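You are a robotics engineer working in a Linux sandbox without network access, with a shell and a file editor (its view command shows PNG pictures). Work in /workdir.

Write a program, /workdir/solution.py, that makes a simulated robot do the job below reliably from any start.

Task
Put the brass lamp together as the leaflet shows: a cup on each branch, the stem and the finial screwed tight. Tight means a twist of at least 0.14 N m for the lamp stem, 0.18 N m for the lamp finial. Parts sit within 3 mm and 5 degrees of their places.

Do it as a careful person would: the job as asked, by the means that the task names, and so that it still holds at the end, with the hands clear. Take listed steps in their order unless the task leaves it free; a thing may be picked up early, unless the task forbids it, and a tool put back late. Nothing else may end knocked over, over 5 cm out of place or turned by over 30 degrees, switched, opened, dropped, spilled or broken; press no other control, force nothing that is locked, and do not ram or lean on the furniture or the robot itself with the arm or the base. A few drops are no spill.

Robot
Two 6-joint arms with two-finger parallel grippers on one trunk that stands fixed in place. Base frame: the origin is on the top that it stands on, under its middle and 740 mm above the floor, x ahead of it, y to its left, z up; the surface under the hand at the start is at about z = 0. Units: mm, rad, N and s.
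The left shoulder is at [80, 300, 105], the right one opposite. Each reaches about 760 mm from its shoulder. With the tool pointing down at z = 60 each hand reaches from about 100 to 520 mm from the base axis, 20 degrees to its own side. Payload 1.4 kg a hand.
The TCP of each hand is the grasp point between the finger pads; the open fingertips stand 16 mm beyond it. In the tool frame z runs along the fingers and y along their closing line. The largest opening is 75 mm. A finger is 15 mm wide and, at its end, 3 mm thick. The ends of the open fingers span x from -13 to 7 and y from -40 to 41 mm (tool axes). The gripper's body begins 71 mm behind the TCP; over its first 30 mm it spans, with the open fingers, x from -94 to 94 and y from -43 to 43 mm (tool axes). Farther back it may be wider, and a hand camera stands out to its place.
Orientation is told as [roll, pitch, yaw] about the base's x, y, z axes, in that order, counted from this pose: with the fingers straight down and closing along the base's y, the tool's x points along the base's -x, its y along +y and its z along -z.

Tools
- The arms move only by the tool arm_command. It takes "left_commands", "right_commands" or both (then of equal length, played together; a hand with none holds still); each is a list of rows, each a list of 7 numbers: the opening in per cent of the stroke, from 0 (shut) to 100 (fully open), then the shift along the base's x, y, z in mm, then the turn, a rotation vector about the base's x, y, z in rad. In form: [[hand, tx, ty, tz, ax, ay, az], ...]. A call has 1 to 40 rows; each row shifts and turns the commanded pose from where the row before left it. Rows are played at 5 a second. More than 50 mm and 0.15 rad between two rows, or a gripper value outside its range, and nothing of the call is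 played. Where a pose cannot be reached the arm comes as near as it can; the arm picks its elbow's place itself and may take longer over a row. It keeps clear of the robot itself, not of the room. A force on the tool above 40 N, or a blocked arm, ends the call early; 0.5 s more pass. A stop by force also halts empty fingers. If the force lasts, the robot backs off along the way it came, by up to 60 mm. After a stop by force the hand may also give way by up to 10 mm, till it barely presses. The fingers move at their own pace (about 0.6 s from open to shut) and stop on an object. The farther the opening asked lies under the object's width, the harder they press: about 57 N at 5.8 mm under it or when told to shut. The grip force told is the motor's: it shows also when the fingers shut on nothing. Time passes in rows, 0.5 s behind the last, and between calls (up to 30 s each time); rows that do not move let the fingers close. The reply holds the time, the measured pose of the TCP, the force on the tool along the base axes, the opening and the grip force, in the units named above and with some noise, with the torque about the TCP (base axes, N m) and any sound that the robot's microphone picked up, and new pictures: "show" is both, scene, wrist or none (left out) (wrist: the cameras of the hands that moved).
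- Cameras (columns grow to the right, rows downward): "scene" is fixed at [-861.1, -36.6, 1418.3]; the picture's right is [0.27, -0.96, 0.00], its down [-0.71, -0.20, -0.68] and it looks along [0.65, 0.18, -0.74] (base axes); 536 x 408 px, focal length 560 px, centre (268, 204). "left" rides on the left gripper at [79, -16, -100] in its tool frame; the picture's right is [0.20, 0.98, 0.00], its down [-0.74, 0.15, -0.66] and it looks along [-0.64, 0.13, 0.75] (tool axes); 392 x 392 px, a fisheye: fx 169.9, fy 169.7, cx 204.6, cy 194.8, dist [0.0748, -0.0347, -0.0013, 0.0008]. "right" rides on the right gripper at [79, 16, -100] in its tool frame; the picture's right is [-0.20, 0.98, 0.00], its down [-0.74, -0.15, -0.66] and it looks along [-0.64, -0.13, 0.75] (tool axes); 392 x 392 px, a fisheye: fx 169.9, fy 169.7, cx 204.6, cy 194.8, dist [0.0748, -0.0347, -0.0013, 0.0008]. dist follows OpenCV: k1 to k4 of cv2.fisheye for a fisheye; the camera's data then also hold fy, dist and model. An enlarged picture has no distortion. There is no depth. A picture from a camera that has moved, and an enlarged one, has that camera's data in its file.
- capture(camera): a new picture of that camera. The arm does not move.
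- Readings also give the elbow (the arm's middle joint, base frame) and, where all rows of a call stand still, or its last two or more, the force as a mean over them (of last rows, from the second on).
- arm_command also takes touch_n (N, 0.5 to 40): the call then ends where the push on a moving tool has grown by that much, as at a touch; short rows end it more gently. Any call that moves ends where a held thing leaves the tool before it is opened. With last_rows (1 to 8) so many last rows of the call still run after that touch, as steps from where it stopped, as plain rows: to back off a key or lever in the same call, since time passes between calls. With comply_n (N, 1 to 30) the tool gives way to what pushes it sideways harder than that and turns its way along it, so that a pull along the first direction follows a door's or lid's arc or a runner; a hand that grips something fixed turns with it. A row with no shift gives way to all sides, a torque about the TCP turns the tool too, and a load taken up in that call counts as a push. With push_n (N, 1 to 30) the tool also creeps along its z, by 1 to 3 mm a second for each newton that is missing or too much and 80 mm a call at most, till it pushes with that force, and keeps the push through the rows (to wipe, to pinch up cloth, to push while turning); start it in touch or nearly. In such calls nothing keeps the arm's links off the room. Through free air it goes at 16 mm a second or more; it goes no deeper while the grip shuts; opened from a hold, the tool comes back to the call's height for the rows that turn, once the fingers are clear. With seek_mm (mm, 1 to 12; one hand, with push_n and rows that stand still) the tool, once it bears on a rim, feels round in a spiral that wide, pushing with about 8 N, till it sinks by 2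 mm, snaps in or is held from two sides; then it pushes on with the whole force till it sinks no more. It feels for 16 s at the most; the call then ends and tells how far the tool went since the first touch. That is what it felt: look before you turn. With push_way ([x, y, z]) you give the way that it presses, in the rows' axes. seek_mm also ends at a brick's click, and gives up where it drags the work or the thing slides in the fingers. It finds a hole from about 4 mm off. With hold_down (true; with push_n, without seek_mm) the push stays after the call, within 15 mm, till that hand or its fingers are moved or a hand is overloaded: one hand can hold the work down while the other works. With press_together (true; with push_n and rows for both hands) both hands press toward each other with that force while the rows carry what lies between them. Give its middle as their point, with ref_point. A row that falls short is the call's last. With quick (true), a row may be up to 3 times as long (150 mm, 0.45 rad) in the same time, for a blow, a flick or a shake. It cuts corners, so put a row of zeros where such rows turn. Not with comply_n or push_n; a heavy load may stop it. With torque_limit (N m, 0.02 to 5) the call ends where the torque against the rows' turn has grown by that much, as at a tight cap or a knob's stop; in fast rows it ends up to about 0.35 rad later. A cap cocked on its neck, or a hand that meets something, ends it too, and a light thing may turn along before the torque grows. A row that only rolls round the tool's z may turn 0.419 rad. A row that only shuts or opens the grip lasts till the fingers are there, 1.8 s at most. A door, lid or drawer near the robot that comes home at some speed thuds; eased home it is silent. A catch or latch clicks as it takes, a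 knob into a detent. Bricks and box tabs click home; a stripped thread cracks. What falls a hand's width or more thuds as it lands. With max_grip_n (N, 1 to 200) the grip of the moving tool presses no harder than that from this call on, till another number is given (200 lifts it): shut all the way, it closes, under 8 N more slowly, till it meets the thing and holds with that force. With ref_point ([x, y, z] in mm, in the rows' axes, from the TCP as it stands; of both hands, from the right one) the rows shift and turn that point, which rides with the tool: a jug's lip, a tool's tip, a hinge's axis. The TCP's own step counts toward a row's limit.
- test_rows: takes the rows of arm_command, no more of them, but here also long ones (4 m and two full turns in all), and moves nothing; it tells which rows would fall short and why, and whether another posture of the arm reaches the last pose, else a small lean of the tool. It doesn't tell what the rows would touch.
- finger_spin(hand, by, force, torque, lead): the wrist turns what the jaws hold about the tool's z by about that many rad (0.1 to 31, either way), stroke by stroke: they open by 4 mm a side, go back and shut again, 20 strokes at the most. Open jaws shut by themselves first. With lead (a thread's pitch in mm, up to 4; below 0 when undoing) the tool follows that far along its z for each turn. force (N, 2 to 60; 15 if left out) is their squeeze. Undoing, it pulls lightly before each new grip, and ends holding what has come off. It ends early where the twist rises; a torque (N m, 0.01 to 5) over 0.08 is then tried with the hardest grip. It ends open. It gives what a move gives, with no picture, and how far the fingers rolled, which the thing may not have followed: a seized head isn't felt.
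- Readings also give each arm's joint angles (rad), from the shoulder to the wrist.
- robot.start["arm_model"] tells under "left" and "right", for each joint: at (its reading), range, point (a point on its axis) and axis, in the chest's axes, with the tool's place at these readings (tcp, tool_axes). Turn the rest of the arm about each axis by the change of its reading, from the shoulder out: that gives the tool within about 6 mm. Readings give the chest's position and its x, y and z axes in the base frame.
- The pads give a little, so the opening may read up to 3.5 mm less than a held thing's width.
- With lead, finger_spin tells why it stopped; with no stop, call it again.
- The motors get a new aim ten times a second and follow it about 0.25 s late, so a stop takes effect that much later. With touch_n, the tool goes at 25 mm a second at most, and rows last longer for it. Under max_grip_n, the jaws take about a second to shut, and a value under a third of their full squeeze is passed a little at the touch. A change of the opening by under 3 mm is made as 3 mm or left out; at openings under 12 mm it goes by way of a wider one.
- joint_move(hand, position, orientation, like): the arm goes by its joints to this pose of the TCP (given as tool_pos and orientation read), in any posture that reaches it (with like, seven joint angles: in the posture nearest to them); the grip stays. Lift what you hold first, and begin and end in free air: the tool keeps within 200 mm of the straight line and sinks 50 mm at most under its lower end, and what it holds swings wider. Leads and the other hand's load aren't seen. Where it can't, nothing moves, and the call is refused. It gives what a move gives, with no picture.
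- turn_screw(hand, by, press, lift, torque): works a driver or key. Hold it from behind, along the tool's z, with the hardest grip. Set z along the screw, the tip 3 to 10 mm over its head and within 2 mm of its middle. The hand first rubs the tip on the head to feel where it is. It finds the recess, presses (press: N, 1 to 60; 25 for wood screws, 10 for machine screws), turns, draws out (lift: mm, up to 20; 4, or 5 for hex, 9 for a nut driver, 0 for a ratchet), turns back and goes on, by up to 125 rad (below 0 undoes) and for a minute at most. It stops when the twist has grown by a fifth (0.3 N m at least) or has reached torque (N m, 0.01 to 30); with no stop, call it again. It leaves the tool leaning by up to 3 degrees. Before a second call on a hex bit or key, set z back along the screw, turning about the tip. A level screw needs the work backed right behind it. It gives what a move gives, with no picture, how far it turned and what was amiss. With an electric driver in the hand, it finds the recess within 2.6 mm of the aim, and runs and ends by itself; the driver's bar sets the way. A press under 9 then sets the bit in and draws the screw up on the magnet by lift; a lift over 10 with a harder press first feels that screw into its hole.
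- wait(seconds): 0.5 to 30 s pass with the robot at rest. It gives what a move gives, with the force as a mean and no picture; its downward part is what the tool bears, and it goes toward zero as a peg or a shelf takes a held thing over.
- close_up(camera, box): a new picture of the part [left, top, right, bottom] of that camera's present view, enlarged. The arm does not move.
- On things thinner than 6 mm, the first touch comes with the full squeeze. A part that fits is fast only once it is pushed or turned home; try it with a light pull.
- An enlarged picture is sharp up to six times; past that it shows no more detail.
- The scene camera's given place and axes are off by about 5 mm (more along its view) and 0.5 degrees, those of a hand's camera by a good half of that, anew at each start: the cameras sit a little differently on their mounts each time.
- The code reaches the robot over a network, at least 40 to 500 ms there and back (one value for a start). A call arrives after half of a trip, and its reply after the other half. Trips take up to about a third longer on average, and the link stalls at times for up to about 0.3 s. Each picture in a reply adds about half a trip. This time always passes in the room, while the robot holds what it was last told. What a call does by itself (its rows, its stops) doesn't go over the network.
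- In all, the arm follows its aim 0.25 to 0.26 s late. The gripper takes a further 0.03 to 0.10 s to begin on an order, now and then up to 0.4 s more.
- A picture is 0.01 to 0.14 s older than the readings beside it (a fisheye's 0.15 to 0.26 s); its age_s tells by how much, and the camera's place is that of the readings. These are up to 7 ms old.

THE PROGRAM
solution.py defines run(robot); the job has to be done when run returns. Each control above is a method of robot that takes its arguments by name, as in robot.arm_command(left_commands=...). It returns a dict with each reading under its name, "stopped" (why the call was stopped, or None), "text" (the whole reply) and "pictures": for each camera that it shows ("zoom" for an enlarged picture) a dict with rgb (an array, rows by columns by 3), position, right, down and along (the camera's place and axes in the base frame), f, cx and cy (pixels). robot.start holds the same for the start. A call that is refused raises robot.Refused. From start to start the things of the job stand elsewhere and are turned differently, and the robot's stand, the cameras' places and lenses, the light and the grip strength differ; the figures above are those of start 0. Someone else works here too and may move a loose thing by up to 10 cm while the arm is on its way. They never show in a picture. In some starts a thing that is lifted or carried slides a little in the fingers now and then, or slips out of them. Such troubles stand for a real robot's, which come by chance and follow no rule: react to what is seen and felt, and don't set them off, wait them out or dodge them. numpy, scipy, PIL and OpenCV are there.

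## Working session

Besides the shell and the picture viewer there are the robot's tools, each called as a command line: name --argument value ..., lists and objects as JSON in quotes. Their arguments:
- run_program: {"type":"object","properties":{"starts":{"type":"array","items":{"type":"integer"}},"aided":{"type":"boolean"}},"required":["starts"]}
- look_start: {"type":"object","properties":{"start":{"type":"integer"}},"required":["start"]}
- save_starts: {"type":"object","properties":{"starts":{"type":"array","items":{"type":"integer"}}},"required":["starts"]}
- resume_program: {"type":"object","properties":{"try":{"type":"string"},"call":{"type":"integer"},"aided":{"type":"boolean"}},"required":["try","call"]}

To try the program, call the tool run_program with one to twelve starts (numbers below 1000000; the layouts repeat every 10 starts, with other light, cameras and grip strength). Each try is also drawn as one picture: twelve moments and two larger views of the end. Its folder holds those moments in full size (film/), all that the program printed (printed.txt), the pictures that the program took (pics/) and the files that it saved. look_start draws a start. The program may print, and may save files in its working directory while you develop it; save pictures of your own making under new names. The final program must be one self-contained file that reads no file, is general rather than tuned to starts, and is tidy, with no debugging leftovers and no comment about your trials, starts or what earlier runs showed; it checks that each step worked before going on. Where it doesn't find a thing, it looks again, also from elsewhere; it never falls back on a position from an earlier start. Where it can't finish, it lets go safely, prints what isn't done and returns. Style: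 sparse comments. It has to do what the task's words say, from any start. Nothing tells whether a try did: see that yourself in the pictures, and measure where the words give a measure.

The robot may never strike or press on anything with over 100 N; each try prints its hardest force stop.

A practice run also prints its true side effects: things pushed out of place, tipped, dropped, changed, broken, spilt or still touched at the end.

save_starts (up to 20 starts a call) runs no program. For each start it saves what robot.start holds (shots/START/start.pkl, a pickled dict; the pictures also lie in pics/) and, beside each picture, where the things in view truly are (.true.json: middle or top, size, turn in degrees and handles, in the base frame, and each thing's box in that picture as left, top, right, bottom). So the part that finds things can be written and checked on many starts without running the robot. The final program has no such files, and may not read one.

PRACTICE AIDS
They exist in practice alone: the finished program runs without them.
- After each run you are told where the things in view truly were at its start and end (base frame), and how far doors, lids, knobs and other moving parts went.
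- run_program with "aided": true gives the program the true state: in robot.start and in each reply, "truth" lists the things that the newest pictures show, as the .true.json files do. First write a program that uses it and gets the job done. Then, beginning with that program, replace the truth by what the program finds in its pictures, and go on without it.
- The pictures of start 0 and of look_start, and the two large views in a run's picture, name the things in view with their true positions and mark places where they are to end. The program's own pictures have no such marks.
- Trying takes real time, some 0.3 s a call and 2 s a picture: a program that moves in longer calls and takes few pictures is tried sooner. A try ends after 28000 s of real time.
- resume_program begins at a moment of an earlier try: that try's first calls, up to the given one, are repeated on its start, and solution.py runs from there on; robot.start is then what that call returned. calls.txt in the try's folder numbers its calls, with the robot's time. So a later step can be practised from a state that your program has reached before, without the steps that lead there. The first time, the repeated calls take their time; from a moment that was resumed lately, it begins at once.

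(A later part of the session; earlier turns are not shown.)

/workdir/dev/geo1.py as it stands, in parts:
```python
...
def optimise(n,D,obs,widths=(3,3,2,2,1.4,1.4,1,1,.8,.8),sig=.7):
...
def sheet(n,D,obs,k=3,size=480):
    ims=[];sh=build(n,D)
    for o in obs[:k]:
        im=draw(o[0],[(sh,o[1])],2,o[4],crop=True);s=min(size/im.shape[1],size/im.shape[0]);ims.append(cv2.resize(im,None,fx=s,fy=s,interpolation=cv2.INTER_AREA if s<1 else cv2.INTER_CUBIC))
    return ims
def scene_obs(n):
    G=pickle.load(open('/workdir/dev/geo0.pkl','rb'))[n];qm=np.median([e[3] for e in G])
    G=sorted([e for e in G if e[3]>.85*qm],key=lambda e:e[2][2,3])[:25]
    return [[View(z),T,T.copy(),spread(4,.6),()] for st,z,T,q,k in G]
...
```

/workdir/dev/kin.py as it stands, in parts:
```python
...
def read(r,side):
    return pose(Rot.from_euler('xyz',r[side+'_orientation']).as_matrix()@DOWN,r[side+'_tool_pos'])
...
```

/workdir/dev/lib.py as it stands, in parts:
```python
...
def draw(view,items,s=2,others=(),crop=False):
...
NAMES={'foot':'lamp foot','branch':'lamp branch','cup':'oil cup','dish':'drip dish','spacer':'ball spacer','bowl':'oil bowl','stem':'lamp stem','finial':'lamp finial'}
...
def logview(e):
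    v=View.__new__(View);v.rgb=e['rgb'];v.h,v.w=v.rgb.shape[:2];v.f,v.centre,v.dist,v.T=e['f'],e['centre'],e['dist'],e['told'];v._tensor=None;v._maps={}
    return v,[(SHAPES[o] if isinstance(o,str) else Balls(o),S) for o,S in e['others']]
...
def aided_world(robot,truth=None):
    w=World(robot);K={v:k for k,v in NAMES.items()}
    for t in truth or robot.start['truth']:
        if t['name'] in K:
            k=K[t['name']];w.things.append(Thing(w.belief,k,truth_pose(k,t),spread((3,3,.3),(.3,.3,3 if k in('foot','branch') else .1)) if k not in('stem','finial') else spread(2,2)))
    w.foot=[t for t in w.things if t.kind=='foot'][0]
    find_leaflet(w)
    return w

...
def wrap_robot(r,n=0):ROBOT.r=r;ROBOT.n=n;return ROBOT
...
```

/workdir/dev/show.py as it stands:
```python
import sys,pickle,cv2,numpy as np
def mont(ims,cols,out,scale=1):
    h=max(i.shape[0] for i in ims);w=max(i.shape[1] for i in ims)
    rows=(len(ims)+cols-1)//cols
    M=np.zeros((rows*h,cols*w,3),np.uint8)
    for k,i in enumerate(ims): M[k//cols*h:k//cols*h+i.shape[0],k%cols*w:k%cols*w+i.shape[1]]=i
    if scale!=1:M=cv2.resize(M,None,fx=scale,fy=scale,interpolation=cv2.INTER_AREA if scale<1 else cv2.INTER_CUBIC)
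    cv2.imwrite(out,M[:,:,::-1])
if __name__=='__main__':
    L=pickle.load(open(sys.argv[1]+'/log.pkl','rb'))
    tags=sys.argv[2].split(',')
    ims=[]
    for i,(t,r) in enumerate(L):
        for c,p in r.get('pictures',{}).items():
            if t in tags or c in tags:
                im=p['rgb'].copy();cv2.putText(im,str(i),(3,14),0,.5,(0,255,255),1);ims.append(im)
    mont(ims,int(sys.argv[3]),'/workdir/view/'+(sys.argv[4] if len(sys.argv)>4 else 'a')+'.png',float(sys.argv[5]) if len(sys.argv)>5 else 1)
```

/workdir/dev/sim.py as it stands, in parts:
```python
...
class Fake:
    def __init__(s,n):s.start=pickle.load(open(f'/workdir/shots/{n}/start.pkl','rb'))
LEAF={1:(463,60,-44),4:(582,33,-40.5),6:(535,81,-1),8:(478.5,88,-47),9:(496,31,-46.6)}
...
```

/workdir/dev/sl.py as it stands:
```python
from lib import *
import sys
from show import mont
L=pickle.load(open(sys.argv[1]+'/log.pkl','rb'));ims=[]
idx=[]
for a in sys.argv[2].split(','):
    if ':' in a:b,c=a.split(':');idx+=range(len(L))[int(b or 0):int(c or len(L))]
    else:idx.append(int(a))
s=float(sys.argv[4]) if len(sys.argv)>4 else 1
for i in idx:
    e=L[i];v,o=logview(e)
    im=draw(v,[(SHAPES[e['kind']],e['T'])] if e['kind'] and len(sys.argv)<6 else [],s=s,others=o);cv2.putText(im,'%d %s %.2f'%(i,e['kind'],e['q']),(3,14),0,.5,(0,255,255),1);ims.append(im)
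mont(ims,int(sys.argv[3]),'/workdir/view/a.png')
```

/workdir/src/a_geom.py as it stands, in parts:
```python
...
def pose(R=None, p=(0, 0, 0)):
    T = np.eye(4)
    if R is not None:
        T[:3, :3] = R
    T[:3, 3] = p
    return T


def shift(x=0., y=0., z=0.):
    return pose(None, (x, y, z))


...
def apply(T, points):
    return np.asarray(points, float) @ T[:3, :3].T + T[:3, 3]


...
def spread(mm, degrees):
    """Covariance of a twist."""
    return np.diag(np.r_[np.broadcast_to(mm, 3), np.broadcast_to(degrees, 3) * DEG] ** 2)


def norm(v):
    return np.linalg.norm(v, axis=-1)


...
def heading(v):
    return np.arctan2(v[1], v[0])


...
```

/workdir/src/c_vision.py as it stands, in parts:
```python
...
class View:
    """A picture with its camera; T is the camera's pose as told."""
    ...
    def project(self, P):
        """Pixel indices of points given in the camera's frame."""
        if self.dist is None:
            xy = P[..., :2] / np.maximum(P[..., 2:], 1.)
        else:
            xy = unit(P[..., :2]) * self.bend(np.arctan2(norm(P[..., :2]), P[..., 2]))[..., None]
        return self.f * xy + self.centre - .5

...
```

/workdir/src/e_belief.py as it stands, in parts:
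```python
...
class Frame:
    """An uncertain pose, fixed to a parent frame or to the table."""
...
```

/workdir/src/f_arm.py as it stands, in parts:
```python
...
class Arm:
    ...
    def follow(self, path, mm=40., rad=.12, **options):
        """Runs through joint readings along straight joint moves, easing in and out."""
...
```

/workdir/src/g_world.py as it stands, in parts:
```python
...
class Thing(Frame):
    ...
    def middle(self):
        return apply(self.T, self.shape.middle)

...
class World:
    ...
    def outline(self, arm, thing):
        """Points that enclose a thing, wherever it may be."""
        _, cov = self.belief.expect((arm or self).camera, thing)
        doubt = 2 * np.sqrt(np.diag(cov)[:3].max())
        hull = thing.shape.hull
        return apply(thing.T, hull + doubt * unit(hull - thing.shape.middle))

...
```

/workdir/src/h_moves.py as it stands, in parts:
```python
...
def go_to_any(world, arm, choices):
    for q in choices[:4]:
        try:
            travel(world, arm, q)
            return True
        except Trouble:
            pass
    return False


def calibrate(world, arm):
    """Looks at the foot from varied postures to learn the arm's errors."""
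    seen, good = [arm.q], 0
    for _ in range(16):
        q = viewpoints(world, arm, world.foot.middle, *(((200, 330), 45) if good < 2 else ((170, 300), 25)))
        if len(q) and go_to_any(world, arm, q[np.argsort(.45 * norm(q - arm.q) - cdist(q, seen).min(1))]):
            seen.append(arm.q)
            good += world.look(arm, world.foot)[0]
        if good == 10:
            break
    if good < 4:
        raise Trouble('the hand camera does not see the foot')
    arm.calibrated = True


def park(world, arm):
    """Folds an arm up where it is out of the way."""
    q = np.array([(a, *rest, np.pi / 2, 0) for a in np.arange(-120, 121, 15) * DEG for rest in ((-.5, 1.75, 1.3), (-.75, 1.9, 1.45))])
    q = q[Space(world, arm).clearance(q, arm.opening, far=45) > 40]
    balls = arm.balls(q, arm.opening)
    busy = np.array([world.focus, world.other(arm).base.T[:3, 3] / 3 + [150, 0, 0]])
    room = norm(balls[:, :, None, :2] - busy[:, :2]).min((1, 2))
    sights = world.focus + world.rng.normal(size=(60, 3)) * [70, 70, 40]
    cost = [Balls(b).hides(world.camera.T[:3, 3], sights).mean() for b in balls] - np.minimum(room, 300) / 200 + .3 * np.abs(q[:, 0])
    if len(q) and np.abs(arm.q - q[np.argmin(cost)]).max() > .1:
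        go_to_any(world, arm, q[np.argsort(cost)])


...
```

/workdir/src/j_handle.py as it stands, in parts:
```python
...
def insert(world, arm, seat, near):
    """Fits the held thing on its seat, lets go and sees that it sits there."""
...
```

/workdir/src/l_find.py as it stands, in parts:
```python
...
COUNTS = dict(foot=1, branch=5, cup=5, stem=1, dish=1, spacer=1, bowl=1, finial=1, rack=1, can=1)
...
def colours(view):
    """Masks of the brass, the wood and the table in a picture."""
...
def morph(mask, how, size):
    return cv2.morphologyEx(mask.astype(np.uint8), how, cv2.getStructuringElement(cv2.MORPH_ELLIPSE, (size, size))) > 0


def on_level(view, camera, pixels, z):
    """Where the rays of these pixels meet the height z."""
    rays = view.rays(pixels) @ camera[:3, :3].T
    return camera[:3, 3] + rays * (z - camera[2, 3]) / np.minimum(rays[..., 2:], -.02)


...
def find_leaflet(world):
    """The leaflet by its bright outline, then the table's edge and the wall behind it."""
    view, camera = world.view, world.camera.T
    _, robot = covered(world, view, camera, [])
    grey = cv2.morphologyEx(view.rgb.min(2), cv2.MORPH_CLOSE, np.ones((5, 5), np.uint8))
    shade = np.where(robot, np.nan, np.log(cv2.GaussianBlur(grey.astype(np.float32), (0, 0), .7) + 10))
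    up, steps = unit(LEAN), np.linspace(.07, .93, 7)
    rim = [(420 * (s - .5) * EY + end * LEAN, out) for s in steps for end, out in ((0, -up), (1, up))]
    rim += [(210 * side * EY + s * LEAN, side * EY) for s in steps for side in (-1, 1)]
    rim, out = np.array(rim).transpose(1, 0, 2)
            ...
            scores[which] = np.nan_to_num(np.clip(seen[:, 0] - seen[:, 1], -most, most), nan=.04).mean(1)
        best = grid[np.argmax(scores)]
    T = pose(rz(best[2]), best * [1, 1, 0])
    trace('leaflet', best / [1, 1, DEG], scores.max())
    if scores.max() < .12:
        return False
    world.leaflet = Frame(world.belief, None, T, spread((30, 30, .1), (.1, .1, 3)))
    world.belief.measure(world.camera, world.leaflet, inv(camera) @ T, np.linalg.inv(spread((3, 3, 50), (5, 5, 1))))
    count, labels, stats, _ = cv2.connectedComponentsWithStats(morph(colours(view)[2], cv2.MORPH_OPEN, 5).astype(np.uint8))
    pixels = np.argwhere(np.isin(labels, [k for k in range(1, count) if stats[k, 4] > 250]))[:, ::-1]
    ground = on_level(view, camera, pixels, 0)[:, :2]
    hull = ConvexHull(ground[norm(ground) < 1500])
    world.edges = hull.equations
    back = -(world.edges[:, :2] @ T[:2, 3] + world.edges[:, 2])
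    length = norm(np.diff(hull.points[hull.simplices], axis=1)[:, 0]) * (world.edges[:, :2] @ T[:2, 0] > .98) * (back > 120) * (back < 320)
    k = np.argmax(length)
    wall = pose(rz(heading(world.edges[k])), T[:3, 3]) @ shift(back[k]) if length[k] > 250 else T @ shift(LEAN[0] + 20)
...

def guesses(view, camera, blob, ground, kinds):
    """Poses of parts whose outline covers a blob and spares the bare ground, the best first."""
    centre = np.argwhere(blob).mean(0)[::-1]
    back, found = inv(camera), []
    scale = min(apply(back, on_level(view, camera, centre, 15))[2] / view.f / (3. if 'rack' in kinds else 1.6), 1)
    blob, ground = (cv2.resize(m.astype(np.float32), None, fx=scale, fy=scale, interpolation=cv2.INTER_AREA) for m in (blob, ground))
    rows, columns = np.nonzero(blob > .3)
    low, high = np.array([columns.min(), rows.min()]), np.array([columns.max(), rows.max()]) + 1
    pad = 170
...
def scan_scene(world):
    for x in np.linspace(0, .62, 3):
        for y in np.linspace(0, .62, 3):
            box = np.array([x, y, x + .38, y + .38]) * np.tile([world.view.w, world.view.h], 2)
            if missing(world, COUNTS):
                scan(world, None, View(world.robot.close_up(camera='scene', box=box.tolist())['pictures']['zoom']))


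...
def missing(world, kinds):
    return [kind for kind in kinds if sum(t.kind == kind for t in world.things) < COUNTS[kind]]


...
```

```bash
cd /workdir; python - <<'E'
import re
p='src/h_moves.py';s=open(p).read()
s=s.replace('''def park(world, arm):
    """Folds an arm up where it is out of the way."""
    q = np.array([(a, *rest, np.pi / 2, 0) for a in np.arange(-120, 121, 15) * DEG for rest in ((-.5, 1.75, 1.3), (-.75, 1.9, 1.45))])
''','''FOLDED = ((-.5, 1.75, 1.3, np.pi / 2, 0), (-.75, 1.9, 1.45, np.pi / 2, 0))


def park(world, arm):
    """Folds an arm up where it is out of the way."""
    q = np.array([(a, *rest) for a in np.arange(-120, 121, 15) * DEG for rest in FOLDED])
''')
open(p,'w').write(s)

p='src/l_find.py';s=open(p).read()
old=s[s.index("    count, labels, stats, _ = cv2.connectedComponentsWithStats(morph(colours(view)[2]"):s.index("def guesses(")]
s=s.replace(old,'''    return True


def find_table(world):
    """The table's outline by its colour, and the wall at its edge behind the leaflet."""
    count, labels, stats, _ = cv2.connectedComponentsWithStats(morph(colours(world.view)[2], cv2.MORPH_OPEN, 5).astype(np.uint8))
    pixels = np.argwhere(np.isin(labels, [k for k in range(1, count) if stats[k, 4] > 250]))[:, ::-1]
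    ground = on_level(world.view, world.camera.T, pixels, 0)[:, :2]
    hull = ConvexHull(np.vstack([ground[norm(ground) < 1500], 50 * SPINS[:, :2, 0]]))
    world.edges = hull.equations
    if world.leaflet:
        T = world.leaflet.T
        back = -(world.edges[:, :2] @ T[:2, 3] + world.edges[:, 2])
        length = norm(np.diff(hull.points[hull.simplices], axis=1)[:, 0]) * (world.edges[:, :2] @ T[:2, 0] > .98) * (back > 120) * (back < 320)
        k = np.argmax(length)
        wall = pose(rz(heading(world.edges[k])), T[:3, 3]) @ shift(back[k]) if length[k] > 250 else T @ shift(LEAN[0] + 20)
        world.wall = Frame(world.belief, world.leaflet, inv(T) @ wall, spread(0, 0))


''')
s=s.replace('''"""The leaflet by its bright outline, then the table's edge and the wall behind it."""''','''"""Finds the leaning leaflet by its bright outline."""''')
s+='''

def survey(world):
    """Lifts the hands out of the scene camera's view and finds the things."""
    for arm in world.arms.values():
        arm.follow([np.r_[arm.q[0], FOLDED[0]]], rest=1)
    for again in range(3):
        world.view = View(world.robot.capture(camera='scene')['pictures']['scene'])
        world.leaflet or find_leaflet(world)
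        world.wall or find_table(world)
        if not again:
            park(world, world.arms['left'])
        scan_scene(world)
        if world.leaflet and not missing(world, COUNTS):
            break
        park(world, world.arms['left' if again else 'right'])
'''
open(p,'w').write(s)
E
sed -i 's/    find_leaflet(w)/    find_leaflet(w);find_table(w)/' dev/sim.py dev/lib.py
cat > dev/harness.py <<'E'
import os
os.environ['OMP_NUM_THREADS']='1';os.environ['OPENBLAS_NUM_THREADS']='1'
exec(open('/workdir/dev/lib.py').read())
import traceback,builtins,sys
cv2.setNumThreads(1)
NAMES.update(rack='branch holder',can='furniture polish can');KINDS={v:k for k,v in NAMES.items()}
class JLog:
    n=0
    def __len__(s):return s.n
    def append(s,e):
        e['rgb']=cv2.imencode('.jpg',e['rgb'],[cv2.IMWRITE_JPEG_QUALITY,95])[1];e['call']=ROBOT.n;e['truth']=ROBOT.truth
        with open('log.pkl','ab') as f:pickle.dump(e,f)
        s.n+=1
LOG=JLog();VERB[0]=1
def print(*a,**k):
    with open('trace.txt','a') as f:builtins.print('#%d'%ROBOT.n,*a,file=f)
    if a and a[0]=='Trouble:':SHORT.append('#%d %s'%(ROBOT.n,a[1]))
SHORT=[]
class Proxy:
    def __init__(s):s.r=None;s.n=0;s.truth=None;s.t=0
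    def __reduce__(s):return 'ROBOT'
    def __getattr__(s,k):
        v=getattr(s.r,k)
        if k in('start','Refused'):return v
        def f(**kw):
            r=v(**kw);s.n+=1;s.t=r.get('time',s.t)
            if r.get('truth') is not None:s.truth=r['truth']
            if r.get('stopped'):print('   stopped:',r['stopped'])
            t=r.get('text','')
            for l in t.split('\n'):
                if 'sound' in l or 'hear' in l:print('   ',l)
            return r
        return f
ROBOT=Proxy()
def compare(w,truth,big=0):
    out=[];left=list(w.things)
    for t in truth:
        if t['name'] not in KINDS:continue
        k=KINDS[t['name']];c=np.array(t['centre'])
        near=sorted((x for x in left if x.kind==k),key=lambda x:norm(x.middle-c))
        if not near or norm(near[0].middle-c)>45:out.append('MISS %s%s'%(k,c.round()));continue
        left.remove(near[0]);d=near[0].middle-c
        if norm(d)>=big:out.append('%s %s t%.2f%s'%(k,d.round(),near[0].trust,'p'*near[0].propped))
    return out+['EXTRA %s%s t%.2f'%(x.kind,x.middle.round(),x.trust) for x in left]
def guarded(body):
    def run(robot):
        r=wrap_robot(robot);t0=time.time()
        try:body(r)
        except Exception:
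            print(traceback.format_exc());SHORT.append(traceback.format_exc()[-500:])
        builtins.print('calls %d time %.0f real %.0f cpu %.0f'%(ROBOT.n,ROBOT.t,time.time()-t0,time.process_time()),*SHORT[-12:],sep='; ')
    return run
E
cat > solution.py <<'E'
import sys;sys.path.insert(0,'/workdir/dev')
import harness as H
from harness import *
@guarded
def run(robot):
    w=World(robot);survey(w)
    truth=robot.capture(camera='scene')['truth']
    print(*compare(w,truth),sep='\n');SHORT.extend(compare(w,truth,25))
E
cat >> dev/lib.py <<'E'
def loadlog(d):
    L=[]
    with open(d+'/log.pkl','rb') as f:
        while 1:
            try:e=pickle.load(f)
            except EOFError:break
            if isinstance(e,list):return e
            L.append(e)
    return L
E
sed -i "s/v=View.__new__(View);v.rgb=e\['rgb'\]/v=View.__new__(View);v.rgb=e['rgb'] if e['rgb'].ndim==3 else cv2.imdecode(e['rgb'],1)/" dev/lib.py
sed -i "s|L=pickle.load(open(sys.argv\[1\]+'/log.pkl','rb'))|L=loadlog(sys.argv[1])|" dev/sl.py
ls runs | tail -3
```

```text
013_start8
014_start8
015_start8
```

run_program --starts '[41,45]' --aided true

```text
start 41: the program ran to its end; ended at 25 s after 54 calls; force stops 0; side effects: none; picture: runs/016_start41/film.png
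truly, at the start (base frame, mm): lamp foot middle [394.0, 198.0, 60.0], turned 35.0 degrees; lamp branch middle [422.0, 603.0, 21.0], turned 58.0 degrees; oil cup middle [-80.0, 120.0, 16.0], turned -152.0 degrees; lamp branch middle [532.0, 228.0, 21.0], turned 132.0 degrees; oil cup middle [207.0, 312.0, 16.0], turned 102.0 degrees; lamp branch middle [293.0, 430.0, 21.0], turned -180.0 degrees; oil cup middle [84.0, -128.0, 16.0], turned 40.0 degrees; lamp branch middle [497.0, 686.0, 21.0], turned -22.0 degrees; oil cup middle [223.0, 172.0, 16.0], turned 141.0 degrees; lamp branch middle [690.0, 283.0, 21.0], turned -50.0 degrees; oil cup middle [76.0, 159.0, 16.0], turned 65.0 degrees; drip dish middle [146.0, 224.0, 5.0], turned -121.0 degrees; ball spacer middle [351.0, 328.0, 11.0], turned -4.0 degrees; oil bowl middle [255.0, -11.0, 11.0], turned -112.0 degrees; lamp stem middle [431.0, 76.0, 14.0], turned 42.0 degrees; lamp finial middle [674.0, 535.0, 13.0], turned -148.0 degrees
truly, at the end (base frame, mm): lamp foot middle [394.0, 198.0, 60.0], turned 35.0 degrees; lamp branch middle [422.0, 603.0, 21.0], turned 58.0 degrees; oil cup middle [-80.0, 120.0, 16.0], turned -152.0 degrees; lamp branch middle [532.0, 228.0, 21.0], turned 132.0 degrees; oil cup middle [207.0, 312.0, 16.0], turned 102.0 degrees; lamp branch middle [293.0, 430.0, 21.0], turned -180.0 degrees; oil cup middle [84.0, -128.0, 16.0], turned 40.0 degrees; lamp branch middle [497.0, 686.0, 21.0], turned -22.0 degrees; oil cup middle [223.0, 172.0, 16.0], turned 141.0 degrees; lamp branch middle [690.0, 283.0, 21.0], turned -50.0 degrees; oil cup middle [76.0, 159.0, 16.0], turned 65.0 degrees; drip dish middle [146.0, 224.0, 5.0], turned -121.0 degrees; ball spacer middle [351.0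, 328.0, 11.0], turned -4.0 degrees; oil bowl middle [255.0, -11.0, 11.0], turned -112.0 degrees; lamp stem middle [431.0, 76.0, 14.0], turned 42.0 degrees; lamp finial middle [674.0, 535.0, 13.0], turned -148.0 degrees
calls 54 time 21 real 34 cpu 13; MISS branch[532. 228.  21.]; MISS cup[207. 312.  16.]; MISS branch[293. 430.  21.]; MISS finial[674. 535.  13.]

start 45: the program ran to its end; ended at 42 s after 56 calls; force stops 0; side effects: none; picture: runs/016_start45/film.png
truly, at the start (base frame, mm): lamp foot middle [382.0, 190.0, 60.0], turned -138.0 degrees; lamp branch middle [703.0, 477.0, 21.0], turned -128.0 degrees; oil cup middle [486.0, 56.0, 16.0], turned -71.0 degrees; lamp branch middle [320.0, 344.0, 21.0], turned -33.0 degrees; oil cup middle [295.0, 3.0, 16.0], turned 52.0 degrees; lamp branch middle [494.0, 243.0, 21.0], turned -40.0 degrees; oil cup middle [110.0, 133.0, 16.0], turned 123.0 degrees; lamp branch middle [530.0, 455.0, 34.0], turned -109.0 degrees; oil cup middle [249.0, 269.0, 16.0], turned 35.0 degrees; lamp branch middle [620.0, 373.0, 21.0], turned -134.0 degrees; oil cup middle [122.0, -66.0, 16.0], turned 128.0 degrees; drip dish middle [250.0, 142.0, 5.0], turned -140.0 degrees; ball spacer middle [557.0, 130.0, 11.0], turned -76.0 degrees; oil bowl middle [177.0, 35.0, 11.0], turned 36.0 degrees; lamp stem middle [419.0, 493.0, 14.0], turned 5.0 degrees; lamp finial middle [800.0, 355.0, 13.0], turned -137.0 degrees
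truly, at the end (base frame, mm): lamp foot middle [382.0, 190.0, 60.0], turned -138.0 degrees; lamp branch middle [703.0, 477.0, 21.0], turned -128.0 degrees; oil cup middle [486.0, 56.0, 16.0], turned -71.0 degrees; lamp branch middle [320.0, 344.0, 21.0], turned -33.0 degrees; oil cup middle [295.0, 3.0, 16.0], turned 52.0 degrees; lamp branch middle [494.0, 243.0, 21.0], turned -40.0 degrees; oil cup middle [110.0, 133.0, 16.0], turned 123.0 degrees; lamp branch middle [530.0, 455.0, 34.0], turned -109.0 degrees; oil cup middle [249.0, 269.0, 16.0], turned 35.0 degrees; lamp branch middle [620.0, 373.0, 21.0], turned -134.0 degrees; oil cup middle [122.0, -66.0, 16.0], turned 128.0 degrees; drip dish middle [250.0, 142.0, 5.0], turned -140.0 degrees; ball spacer middle [557.0, 130.0, 11.0], turned -76.0 degrees; oil bowl middle [177.0, 35.0, 11.0], turned 36.0 degrees; lamp stem middle [419.0, 493.0, 14.0], turned 5.0 degrees; lamp finial middle [800.0, 355.0, 13.0], turned -137.0 degrees
calls 56 time 37 real 45 cpu 19; EXTRA rack[497. 431.  13.] t0.74
```

```bash
cd /workdir; grep -v sees runs/016_start41/trace.txt | cut -c1-170; grep -v sees runs/016_start45/trace.txt | cut -c1-170; ls runs/016_start41/pics | head -40 | tr '\n' ' '
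```

```text
#3 leaflet [472.5  60.5 -44.2] 0.3739897121701921
#6  [0] identify 504.0 685.0 23.0 branch0 1.05(q0.77 s0.92)
#8  [2] identify 428.0 598.0 21.0 branch0 0.99(q0.76 s0.79)
#11  [4] identify 698.0 276.0 22.0 branch0 1.03(q0.77 s0.87)
#13  [6] identify 390.0 189.0 65.0 foot0 1.01(q0.72 s0.99) foot0 1.01(q0.72 s0.98) foot0 0.81(q0.52 s0.96)
#14  [8] identify 252.0 -18.0 14.0 bowl0 1.10(q0.75 s1.16) bowl1 0.99(q0.68 s1.14)
#15  [10] identify 155.0 218.0 -2.0 dish1 1.05(q0.75 s1.10) dish0 1.01(q0.67 s1.12)
#16  [12] identify 214.0 165.0 24.0 cup0 1.09(q0.76 s1.12) cup2 0.58(q0.33 s0.93) cup2 0.57(q0.31 s0.98)
#17  [14] identify 430.0 67.0 15.0 stem1 0.95(q0.69 s0.87) finial1 0.55(q0.32 s0.77) spacer1 0.49(q0.33 s0.66)
#18  [16] identify 67.0 152.0 24.0 cup0 1.07(q0.73 s1.12) cup2 0.62(q0.34 s1.04) cup2 0.59(q0.32 s0.99)
#19  [18] identify
#20  [19] identify
#22  [20] identify -87.0 114.0 23.0 cup0 1.06(q0.73 s1.10) cup2 0.59(q0.30 s1.06) cup2 0.58(q0.30 s1.01)
#25  [22] identify 77.0 -133.0 21.0 cup0 1.09(q0.75 s1.13) cup2 0.57(q0.31 s0.97) cup2 0.55(q0.28 s1.02)
#34  [24] identify
#35  [25] identify
#47  [26] identify 331.0 317.0 26.0 spacer0 1.02(q0.69 s1.12) spacer1 0.88(q0.59 s1.06) spacer1 0.87(q0.57 s1.07)
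#48  [28] identify
#49  [29] identify
#54 foot [-1. -8. -1.] t1.01 branch [ 2. -7.  0.] t0.99 cup [-2. -6. -0.] t1.06 MISS branch[532. 228.  21.] MISS cup[207. 312.  16.] MISS branch[293. 430.  21.] cup [-2. 
#3 leaflet [571.5 -16.  -45.8] 0.4156923804964338
#6  [0] identify 488.0 44.0 37.0 cup0p 0.98(q0.73 s1.09) cup0 0.79(q0.46 s1.09) cup2 0.64(q0.36 s1.01)
#8  [2] identify 619.0 355.0 29.0 branch0 1.01(q0.74 s0.87)
#9  [4] identify 556.0 127.0 26.0 spacer0p 0.81(q0.54 s1.15) spacer0 0.78(q0.43 s1.15) spacer1 0.74(q0.43 s1.13)
#10  [6] identify 491.0 228.0 24.0 branch0 1.02(q0.74 s0.93)
#12  [8] identify 702.0 466.0 22.0 branch0 0.97(q0.71 s0.89)
#13  [10] identify 799.0 346.0 14.0 finial1 0.88(q0.57 s1.05) finial1p 0.82(q0.58 s1.05) finial1 0.45(q0.22 s0.76)
#15  [12] identify 178.0 23.0 17.0 bowl0 1.05(q0.70 s1.17) bowl1 0.89(q0.57 s1.15) bowl1p 0.81(q0.57 s1.15)
#16  [14] identify 382.0 180.0 63.0 foot0 0.84(q0.69 s0.51) foot0 0.84(q0.69 s0.50) bowl1 0.60(q0.44 s0.66)
#17  [16] identify 114.0 127.0 23.0 cup0 1.08(q0.76 s1.09) cup2p 0.71(q0.51 s1.06) cup2p 0.67(q0.51 s0.93)
#18  [18] identify 298.0 -2.0 21.0 cup0 1.07(q0.74 s1.10) cup2 0.71(q0.42 s1.06) cup2 0.69(q0.43 s1.00)
#19  [20] identify 126.0 -71.0 20.0 cup0 1.11(q0.78 s1.09) cup2 0.86(q0.57 s1.07) cup2p 0.78(q0.57 s1.07)
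#20  [22] identify 277.0 -488.0 5.0 dish1 0.51(q0.33 s0.73) dish0 0.48(q0.25 s0.75) finial1 0.47(q0.26 s0.70)
#21  [23] identify 244.0 119.0 -7.0 dish1 1.03(q0.74 s1.07) dish0 0.99(q0.67 s1.08) cup2 0.50(q0.29 s0.80)
#23  [25] identify 492.0 417.0 -8.0 rack0 0.74(q0.49 s0.81) rack0 0.52(q0.28 s0.81) rack0 0.34(q0.15 s0.63)
#24  [28] identify 321.0 335.0 22.0 branch0 0.98(q0.71 s0.91) branch2 0.62(q0.38 s0.90) branch2p 0.58(q0.42 s0.90)
#25  [30] identify 254.0 267.0 23.0 cup0 1.04(q0.72 s1.08) cup2 0.61(q0.34 s1.00) cup2 0.60(q0.32 s1.02)
#26  [32] identify 529.0 441.0 25.0 branch0p 0.75(q0.65 s0.61) branch0 0.65(q0.46 s0.61) spacer1 0.45(q0.39 s0.33)
#27  [34] identify 418.0 484.0 12.0 stem1 0.99(q0.73 s0.88) spacer1p 0.50(q0.44 s0.58) spacer1 0.47(q0.32 s0.58)
#38  [36] identify 280.0 -488.0 7.0 dish1 0.52(q0.33 s0.76) spacer1 0.49(q0.31 s0.71) spacer1 0.46(q0.28 s0.70)
#50  [37] identify 280.0 -490.0 6.0 dish1 0.53(q0.34 s0.75) spacer0p 0.48(q0.35 s0.70) dish1p 0.48(q0.36 s0.75)
#56 foot [ 1. -9. -0.] t0.84 branch [ 2. -7.  0.] t0.97 cup [5. 2. 9.] t0.98p branch [ 1. -9.  0.] t0.98 cup [ 2. -9. -0.] t1.07 branch [ 2. -9.  0.] t1.02 cup [ 2. -8. -
000_left.json 000_left.png 000_right.json 000_right.png 000_scene.json 000_scene.png 003_scene.json 003_scene.png 005_zoom.json 005_zoom.png 006_zoom.json 006_zoom.png 007_zoom.json 007_zoom.png 008_zoom.json 008_zoom.png 009_zoom.json 009_zoom.png 010_zoom.json 010_zoom.png 011_zoom.json 011_zoom.png 012_zoom.json 012_zoom.png 013_zoom.json 013_zoom.png 014_zoom.json 014_zoom.png 015_zoom.json 015_zoom.png 017_zoom.json 017_zoom.png 018_zoom.json 018_zoom.png 019_zoom.json 019_zoom.png 020_zoom.json 020_zoom.png 021_zoom.json 021_zoom.png 
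```

```bash
cd /workdir/dev; export OMP_NUM_THREADS=1; cat > t.py <<'E'
from lib import *
from show import mont
import glob
ims=[]
for r in ('016_start41','016_start45'):
    f=sorted(glob.glob('../runs/%s/pics/*scene.png'%r))[-1];im=cv2.imread(f)[:,:,::-1];ims.append(cv2.resize(im[:330,:430],None,fx=1.4,fy=1.4,interpolation=cv2.INTER_CUBIC))
mont(ims,2,'../view/b.png')
ims=[]
for r,idx in (('016_start41',(10,18,19)),('016_start45',(23,22,0))):
    L=loadlog('../runs/'+r)
    for i in idx:
        e=L[i];v,o=logview(e);ims.append(cv2.resize(v.rgb,None,fx=.75,fy=.75,interpolation=cv2.INTER_AREA))
mont(ims,3,'../view/a.png')
E
python t.py
```

```text
(no output)
```

View /workdir/view/b.png

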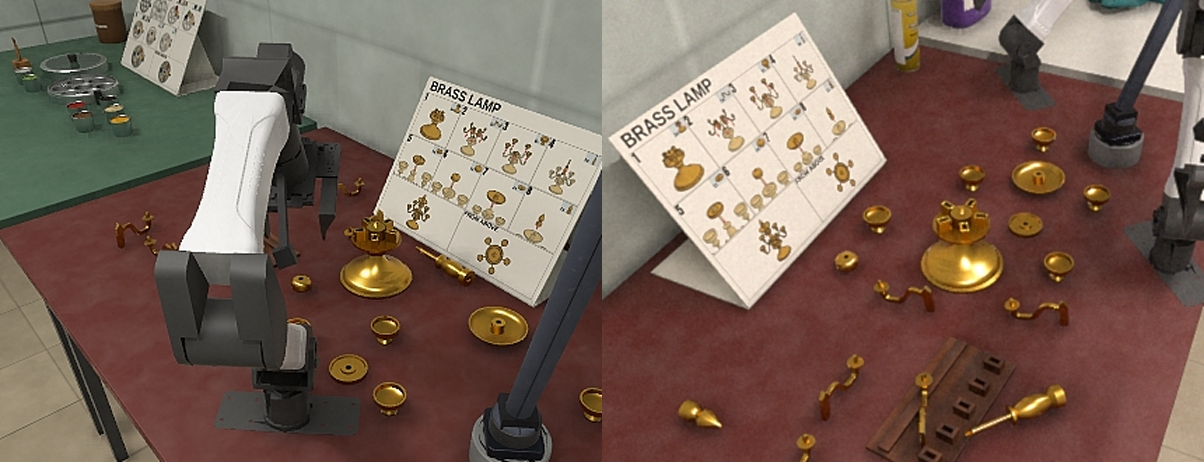

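View /workdir/view/a.png

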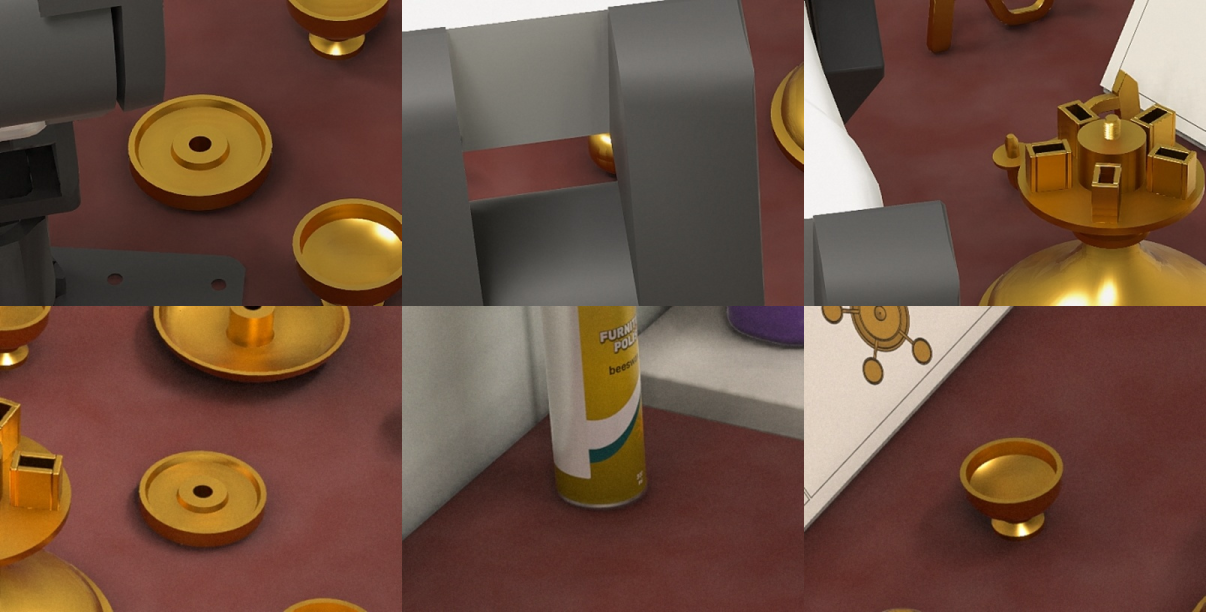

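```bash
cd /workdir/dev; export OMP_NUM_THREADS=1; cat geo1.py; cat > t.py <<'E'
from lib import *
from show import mont
ims=[]
L=loadlog('../runs/016_start41');e=L[10];v,o=logview(e)
mid=apply(e['T'],SHAPES['dish'].middle);R=e['T'][:3,:3]@rx(np.pi);T=pose(R,mid-R@SHAPES['dish'].middle)
f=fit(v,SHAPES['dish'],T,spread(4,1));print(f.quality,apply(e['cam']@f.T,[0,0,0]))
ims.append(draw(v,[(SHAPES['dish'],f.T)],s=3,crop=True))
L=loadlog('../runs/015_start8');print([(i,e['side'],round(e['q'],2)) for i,e in enumerate(L) if e['kind']=='dish'])
k=[e for e in L if e['kind']=='dish' and e['side']!='scene'][0];v,o=logview(k)
ims.append(draw(v,[(SHAPES['dish'],k['T'])],s=2,others=o,crop=True))
mont(ims,2,'../view/a.png')
E
python t.py
```

```text
from lib import *
import copy,pickle,sys
KEYS={'foot':['foot','socket'],'branch':['tab','lower','upper','thick','peg','pegx']}
def params(n,D):
    P=[]
    for key in KEYS.get(n,[n]):
        A=np.array(D[key],float)
        if A.ndim==1: P+=[[(key,(i,),1)] for i in range(len(A))];continue
        if key=='tab':
            P+=[[(key,(0,0),-1),(key,(1,0),1)],[(key,(2,0),1),(key,(3,0),1),(key,(5,0),-1),(key,(6,0),-1),('lower',(0,0),1),('upper',(0,0),1)],[(key,(2,1),1),(key,(6,1),1)],[(key,(3,1),1),(key,(5,1),1)],[(key,(4,1),1)]];continue
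        closed=np.allclose(A[0],A[-1])
        for c in(0,1):
            i=0;G=[]
            while i<len(A):
                j=i
                while j+1<len(A) and abs(A[j+1,c]-A[i,c])<1e-6:j+=1
                if A[i,c]!=0 and not(key in('lower','upper') and (c==0 and i==0 or c==1 and j==len(A)-1)):G.append([(key,(k,c),1) for k in range(i,j+1)])
                i=j+1
            if closed and c==0: G[0]+=G.pop()
            P+=G
    return P
def change(D,P,d):
    D={k:np.array(v,float) for k,v in D.items()}
    for g,x in zip(P,d):
        for key,i,s in g:D[key][i]+=s*x
    return D
def optimise(n,D,obs,widths=(3,3,2,2,1.4,1.4,1,1,.8,.8),sig=.7):
    P=params(n,D);K=len(P)
    for width in widths:
        sh=build(n,D);var=[]
        for k in range(K):
            for e in(1e-3,-1e-3):
                d=np.zeros(K);d[k]=e;s2=build(n,change(D,P,d))
                if len(s2.candidates(np.ones(3)*500)[0])==len(sh.candidates(np.ones(3)*500)[0]):break
            else: s2=sh
            var.append((s2,e))
        H=np.eye(K)/sig**2;g=np.zeros(K);Q=[];keep=[];seen=np.zeros(K)
        for o in obs:
            v,T,prior,cov,others=o
            f=refine(v,sh,T,prior,cov,others,(width,));T=o[1]=f.T;Q.append(f.quality)
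            p,m,c,idx=visible_edges(v,sh,T,others)
            if len(p)<12:continue
            u,nn,J=linearise(v,T,p,m);gain=norm(J[:,:3]);eye=inv(T)[:3,3]
            S=np.array([((s2.candidates(eye)[0][idx]-p)*m).sum(1)/e*gain for s2,e in var]).T
            S=np.clip(S,-3*gain[:,None],3*gain[:,None])
            off,st=v.peaks(u,nn,int(3*width+2));w=st*np.exp(-.5*(off/width)**2);tot=w.sum(1)
            wt=tot/(tot+.25)/(3*width**2);r=(w*off).sum(1)/(tot+1e-9)
            A=J.T@(J*wt[:,None])+np.linalg.inv(cov);B=J.T@(S*wt[:,None]);Ai=np.linalg.inv(A)
            gp=J.T@(wt*r)-np.linalg.inv(cov)@untwist(inv(prior)@T)
            H+=S.T@(S*wt[:,None])-B.T@Ai@B;g+=S.T@(wt*r)-B.T@Ai@gp
        d=np.clip(np.linalg.solve(H,g),-1,1);D=change(D,P,d)
    print(n,'q',np.round(np.mean(Q),2),'last step',np.abs(d).max().round(2))
    for key in KEYS.get(n,[n]):print('    %s=%s,'%(key,str([tuple(x) if isinstance(x,list) else x for x in D[key].round(2).tolist()])))
    return D
def sheet(n,D,obs,k=3,size=480):
    ims=[];sh=build(n,D)
    for o in obs[:k]:
        im=draw(o[0],[(sh,o[1])],2,o[4],crop=True);s=min(size/im.shape[1],size/im.shape[0]);ims.append(cv2.resize(im,None,fx=s,fy=s,interpolation=cv2.INTER_AREA if s<1 else cv2.INTER_CUBIC))
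    return ims
def scene_obs(n):
    G=pickle.load(open('/workdir/dev/geo0.pkl','rb'))[n];qm=np.median([e[3] for e in G])
    G=sorted([e for e in G if e[3]>.85*qm],key=lambda e:e[2][2,3])[:25]
    return [[View(z),T,T.copy(),spread(4,.6),()] for st,z,T,q,k in G]
def hand_cov(T,mm=6,deg=3):
    A=adjoint(inv(T));return A@spread(mm,deg)@A.T
if __name__=='__main__':
    from show import mont
    from data import zooms
    D=DIM;ims=[]
    for n in sys.argv[1:]:
        obs=scene_obs(n)
        if n=='foot':
            L=pickle.load(open('/workdir/runs/004_start8/log.pkl','rb'))
            for t,r in L:
                if t=='hfoot':
                    v=View(r['pictures']['zoom']);T=inv(v.T)@pose(rz(137*DEG),(344,216,0));f=fit(v,SHAPES[n],T,hand_cov(T));print(f.quality,untwist(T@inv(f.T))*[1,1,1,57,57,57])
                    obs.insert(0,[v,f.T,f.T.copy(),hand_cov(T),()])
        D=optimise(n,D,obs);ims+=sheet(n,D,obs,2,470)
    mont(ims,4,'/workdir/view/a.png')
0.6679541182637085 [154.8  217.96  -8.64]
[(0, 'left', np.float64(0.64)), (1, 'left', np.float64(0.67)), (2, 'left', np.float64(0.66)), (3, 'left', np.float64(0.62)), (5, 'scene', np.float64(0.66)), (6, 'scene', np.float64(0.66)), (8, 'left', np.float64(0.62)), (10, 'scene', np.float64(0.64)), (12, 'left', np.float64(0.63)), (14, 'left', np.float64(0.61)), (15, 'scene', np.float64(0.62)), (16, 'scene', np.float64(0.61)), (17, 'left', np.float64(0.6)), (18, 'scene', np.float64(0.59))]
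```

View /workdir/view/a.png

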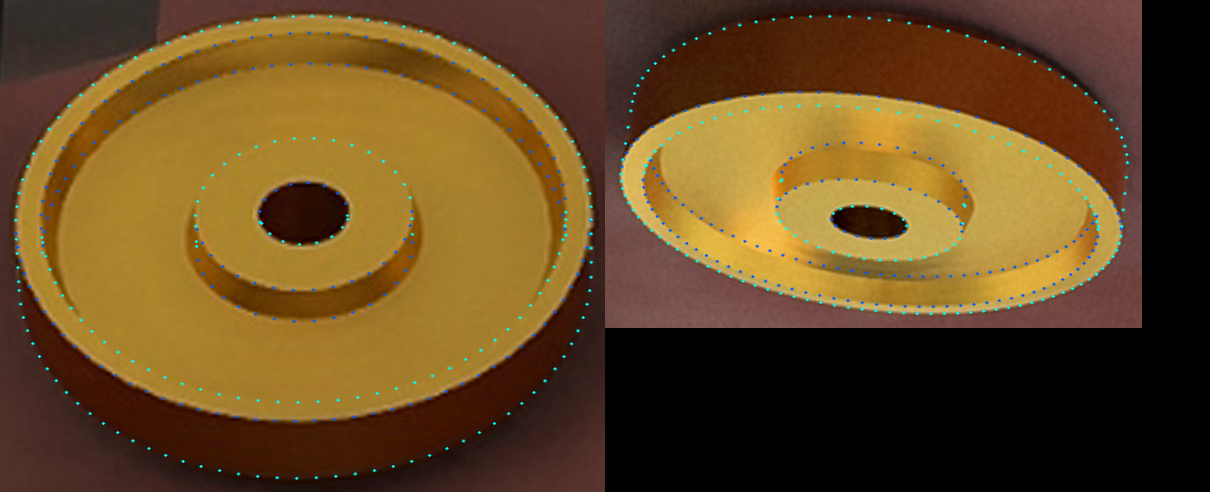

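```bash
cd /workdir/dev; export OMP_NUM_THREADS=1; python - <<'E'
import json
for t in json.load(open('/workdir/dev/layout1.json'))[:]:
    print(t['name'],t.get('size'),end='; ')
E
cat > t.py <<'E'
from geo1 import *
from show import mont
D=dict(DIM);D['dish']=[(4.5, 0), (22, 0), (28.3, 2), (30, 10), (27.3, 10), (26.2, 5.6), (12, 5.5), (11.1, 10), (4.5, 10), (4.5, 0)]
obs=scene_obs('dish')
L=loadlog('../runs/015_start8')
for e in L:
    if e['kind']=='dish' and e['side']!='scene':
        v,o=logview(e);obs.insert(0,[v,e['T'],e['T'].copy(),spread(2,1.5),o])
D=optimise('dish',D,obs)
mont(sheet('dish',D,[obs[0],obs[3],obs[7],obs[9]],4,450),2,'../view/a.png')
E
python t.py
```

```text
lamp foot [132.0, 132.0, 119.0]; lamp branch [94.0, 22.0, 52.0]; oil cup [45.0, 45.0, 32.0]; lamp branch [94.0, 22.0, 52.0]; oil cup [45.0, 45.0, 32.0]; lamp branch [94.0, 22.0, 52.0]; oil cup [45.0, 45.0, 32.0]; lamp branch [94.0, 22.0, 52.0]; oil cup [45.0, 45.0, 32.0]; lamp branch [94.0, 22.0, 52.0]; drip dish [59.0, 59.0, 10.0]; ball spacer [36.0, 34.0, 22.0]; oil bowl [96.0, 96.0, 22.0]; lamp stem [32.0, 32.0, 139.0]; lamp finial [26.0, 26.0, 58.0]; furniture polish can [57.0, 57.0, 195.0]; oil cup [45.0, 45.0, 32.0]; dish q 0.69 last step 0.04
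    dish=[(4.56, 0.0), (22.0, 0.0), (29.42, 0.88), (29.51, 9.12), (26.91, 9.12), (25.35, 6.09), (12.2, 6.1), (11.2, 9.16), (4.56, 9.16), (4.56, 0.0)],
```

View /workdir/view/a.png

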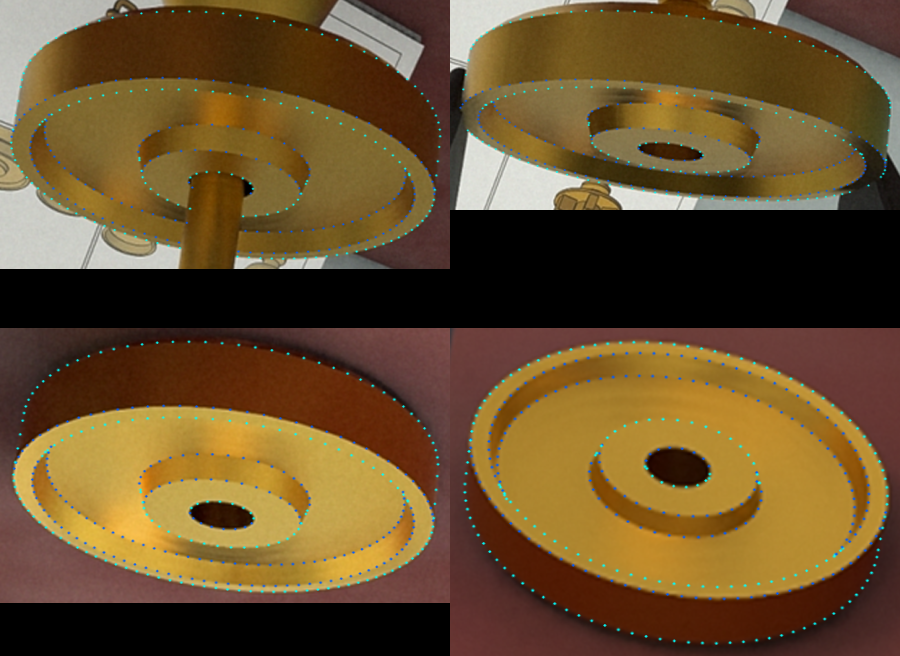

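```bash
cd /workdir/dev; export OMP_NUM_THREADS=1; sed -i 's/^    dish=.*/    dish=[(4.5, 0), (22, 0), (29.2, 1.8), (29.25, 10), (26.65, 10), (25.1, 7), (12.1, 7), (11.1, 10), (4.5, 10), (4.5, 0)],/' ../src/b_parts.py; cat > t.py <<'E'
from lib import *
from show import mont
import json,glob
ims=[]
for n in range(20):
    s=pickle.load(open(f'/workdir/shots/{n}/start.pkl','rb'));v=View(s['pictures']['scene'])
    T=[t for t in json.load(open(f'layout{n%10}.json')) if 'can' in t['name']]
    R=[t for t in json.load(open(f'layout{n%10}.json')) if 'holder' in t['name']]
    if n<10:print(n,[(t['centre'],t['size']) for t in T+R])
    if not T:continue
    u=v.project(apply(inv(v.T),T[0]['centre'])).astype(int)
    im=np.pad(v.rgb,((200,200),(200,200),(0,0)))[u[1]+200-70:u[1]+200+70,u[0]+200-50:u[0]+200+50].copy()
    if im.size:cv2.putText(im,str(n),(3,14),0,.5,(0,255,255),1);ims.append(im)
mont(ims,10,'../view/a.png',1.2)
E
python t.py
```

```text
0 []
1 [([205.0, -403.0, 98.0], [57.0, 57.0, 195.0])]
2 []
3 [([276.0, -474.0, 98.0], [57.0, 57.0, 195.0])]
4 []
5 []
6 [([270.0, 320.0, 13.0], [210.0, 110.0, 26.0])]
7 [([488.0, 389.0, 13.0], [210.0, 110.0, 26.0])]
8 []
9 [([488.0, 389.0, 13.0], [210.0, 110.0, 26.0])]
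```

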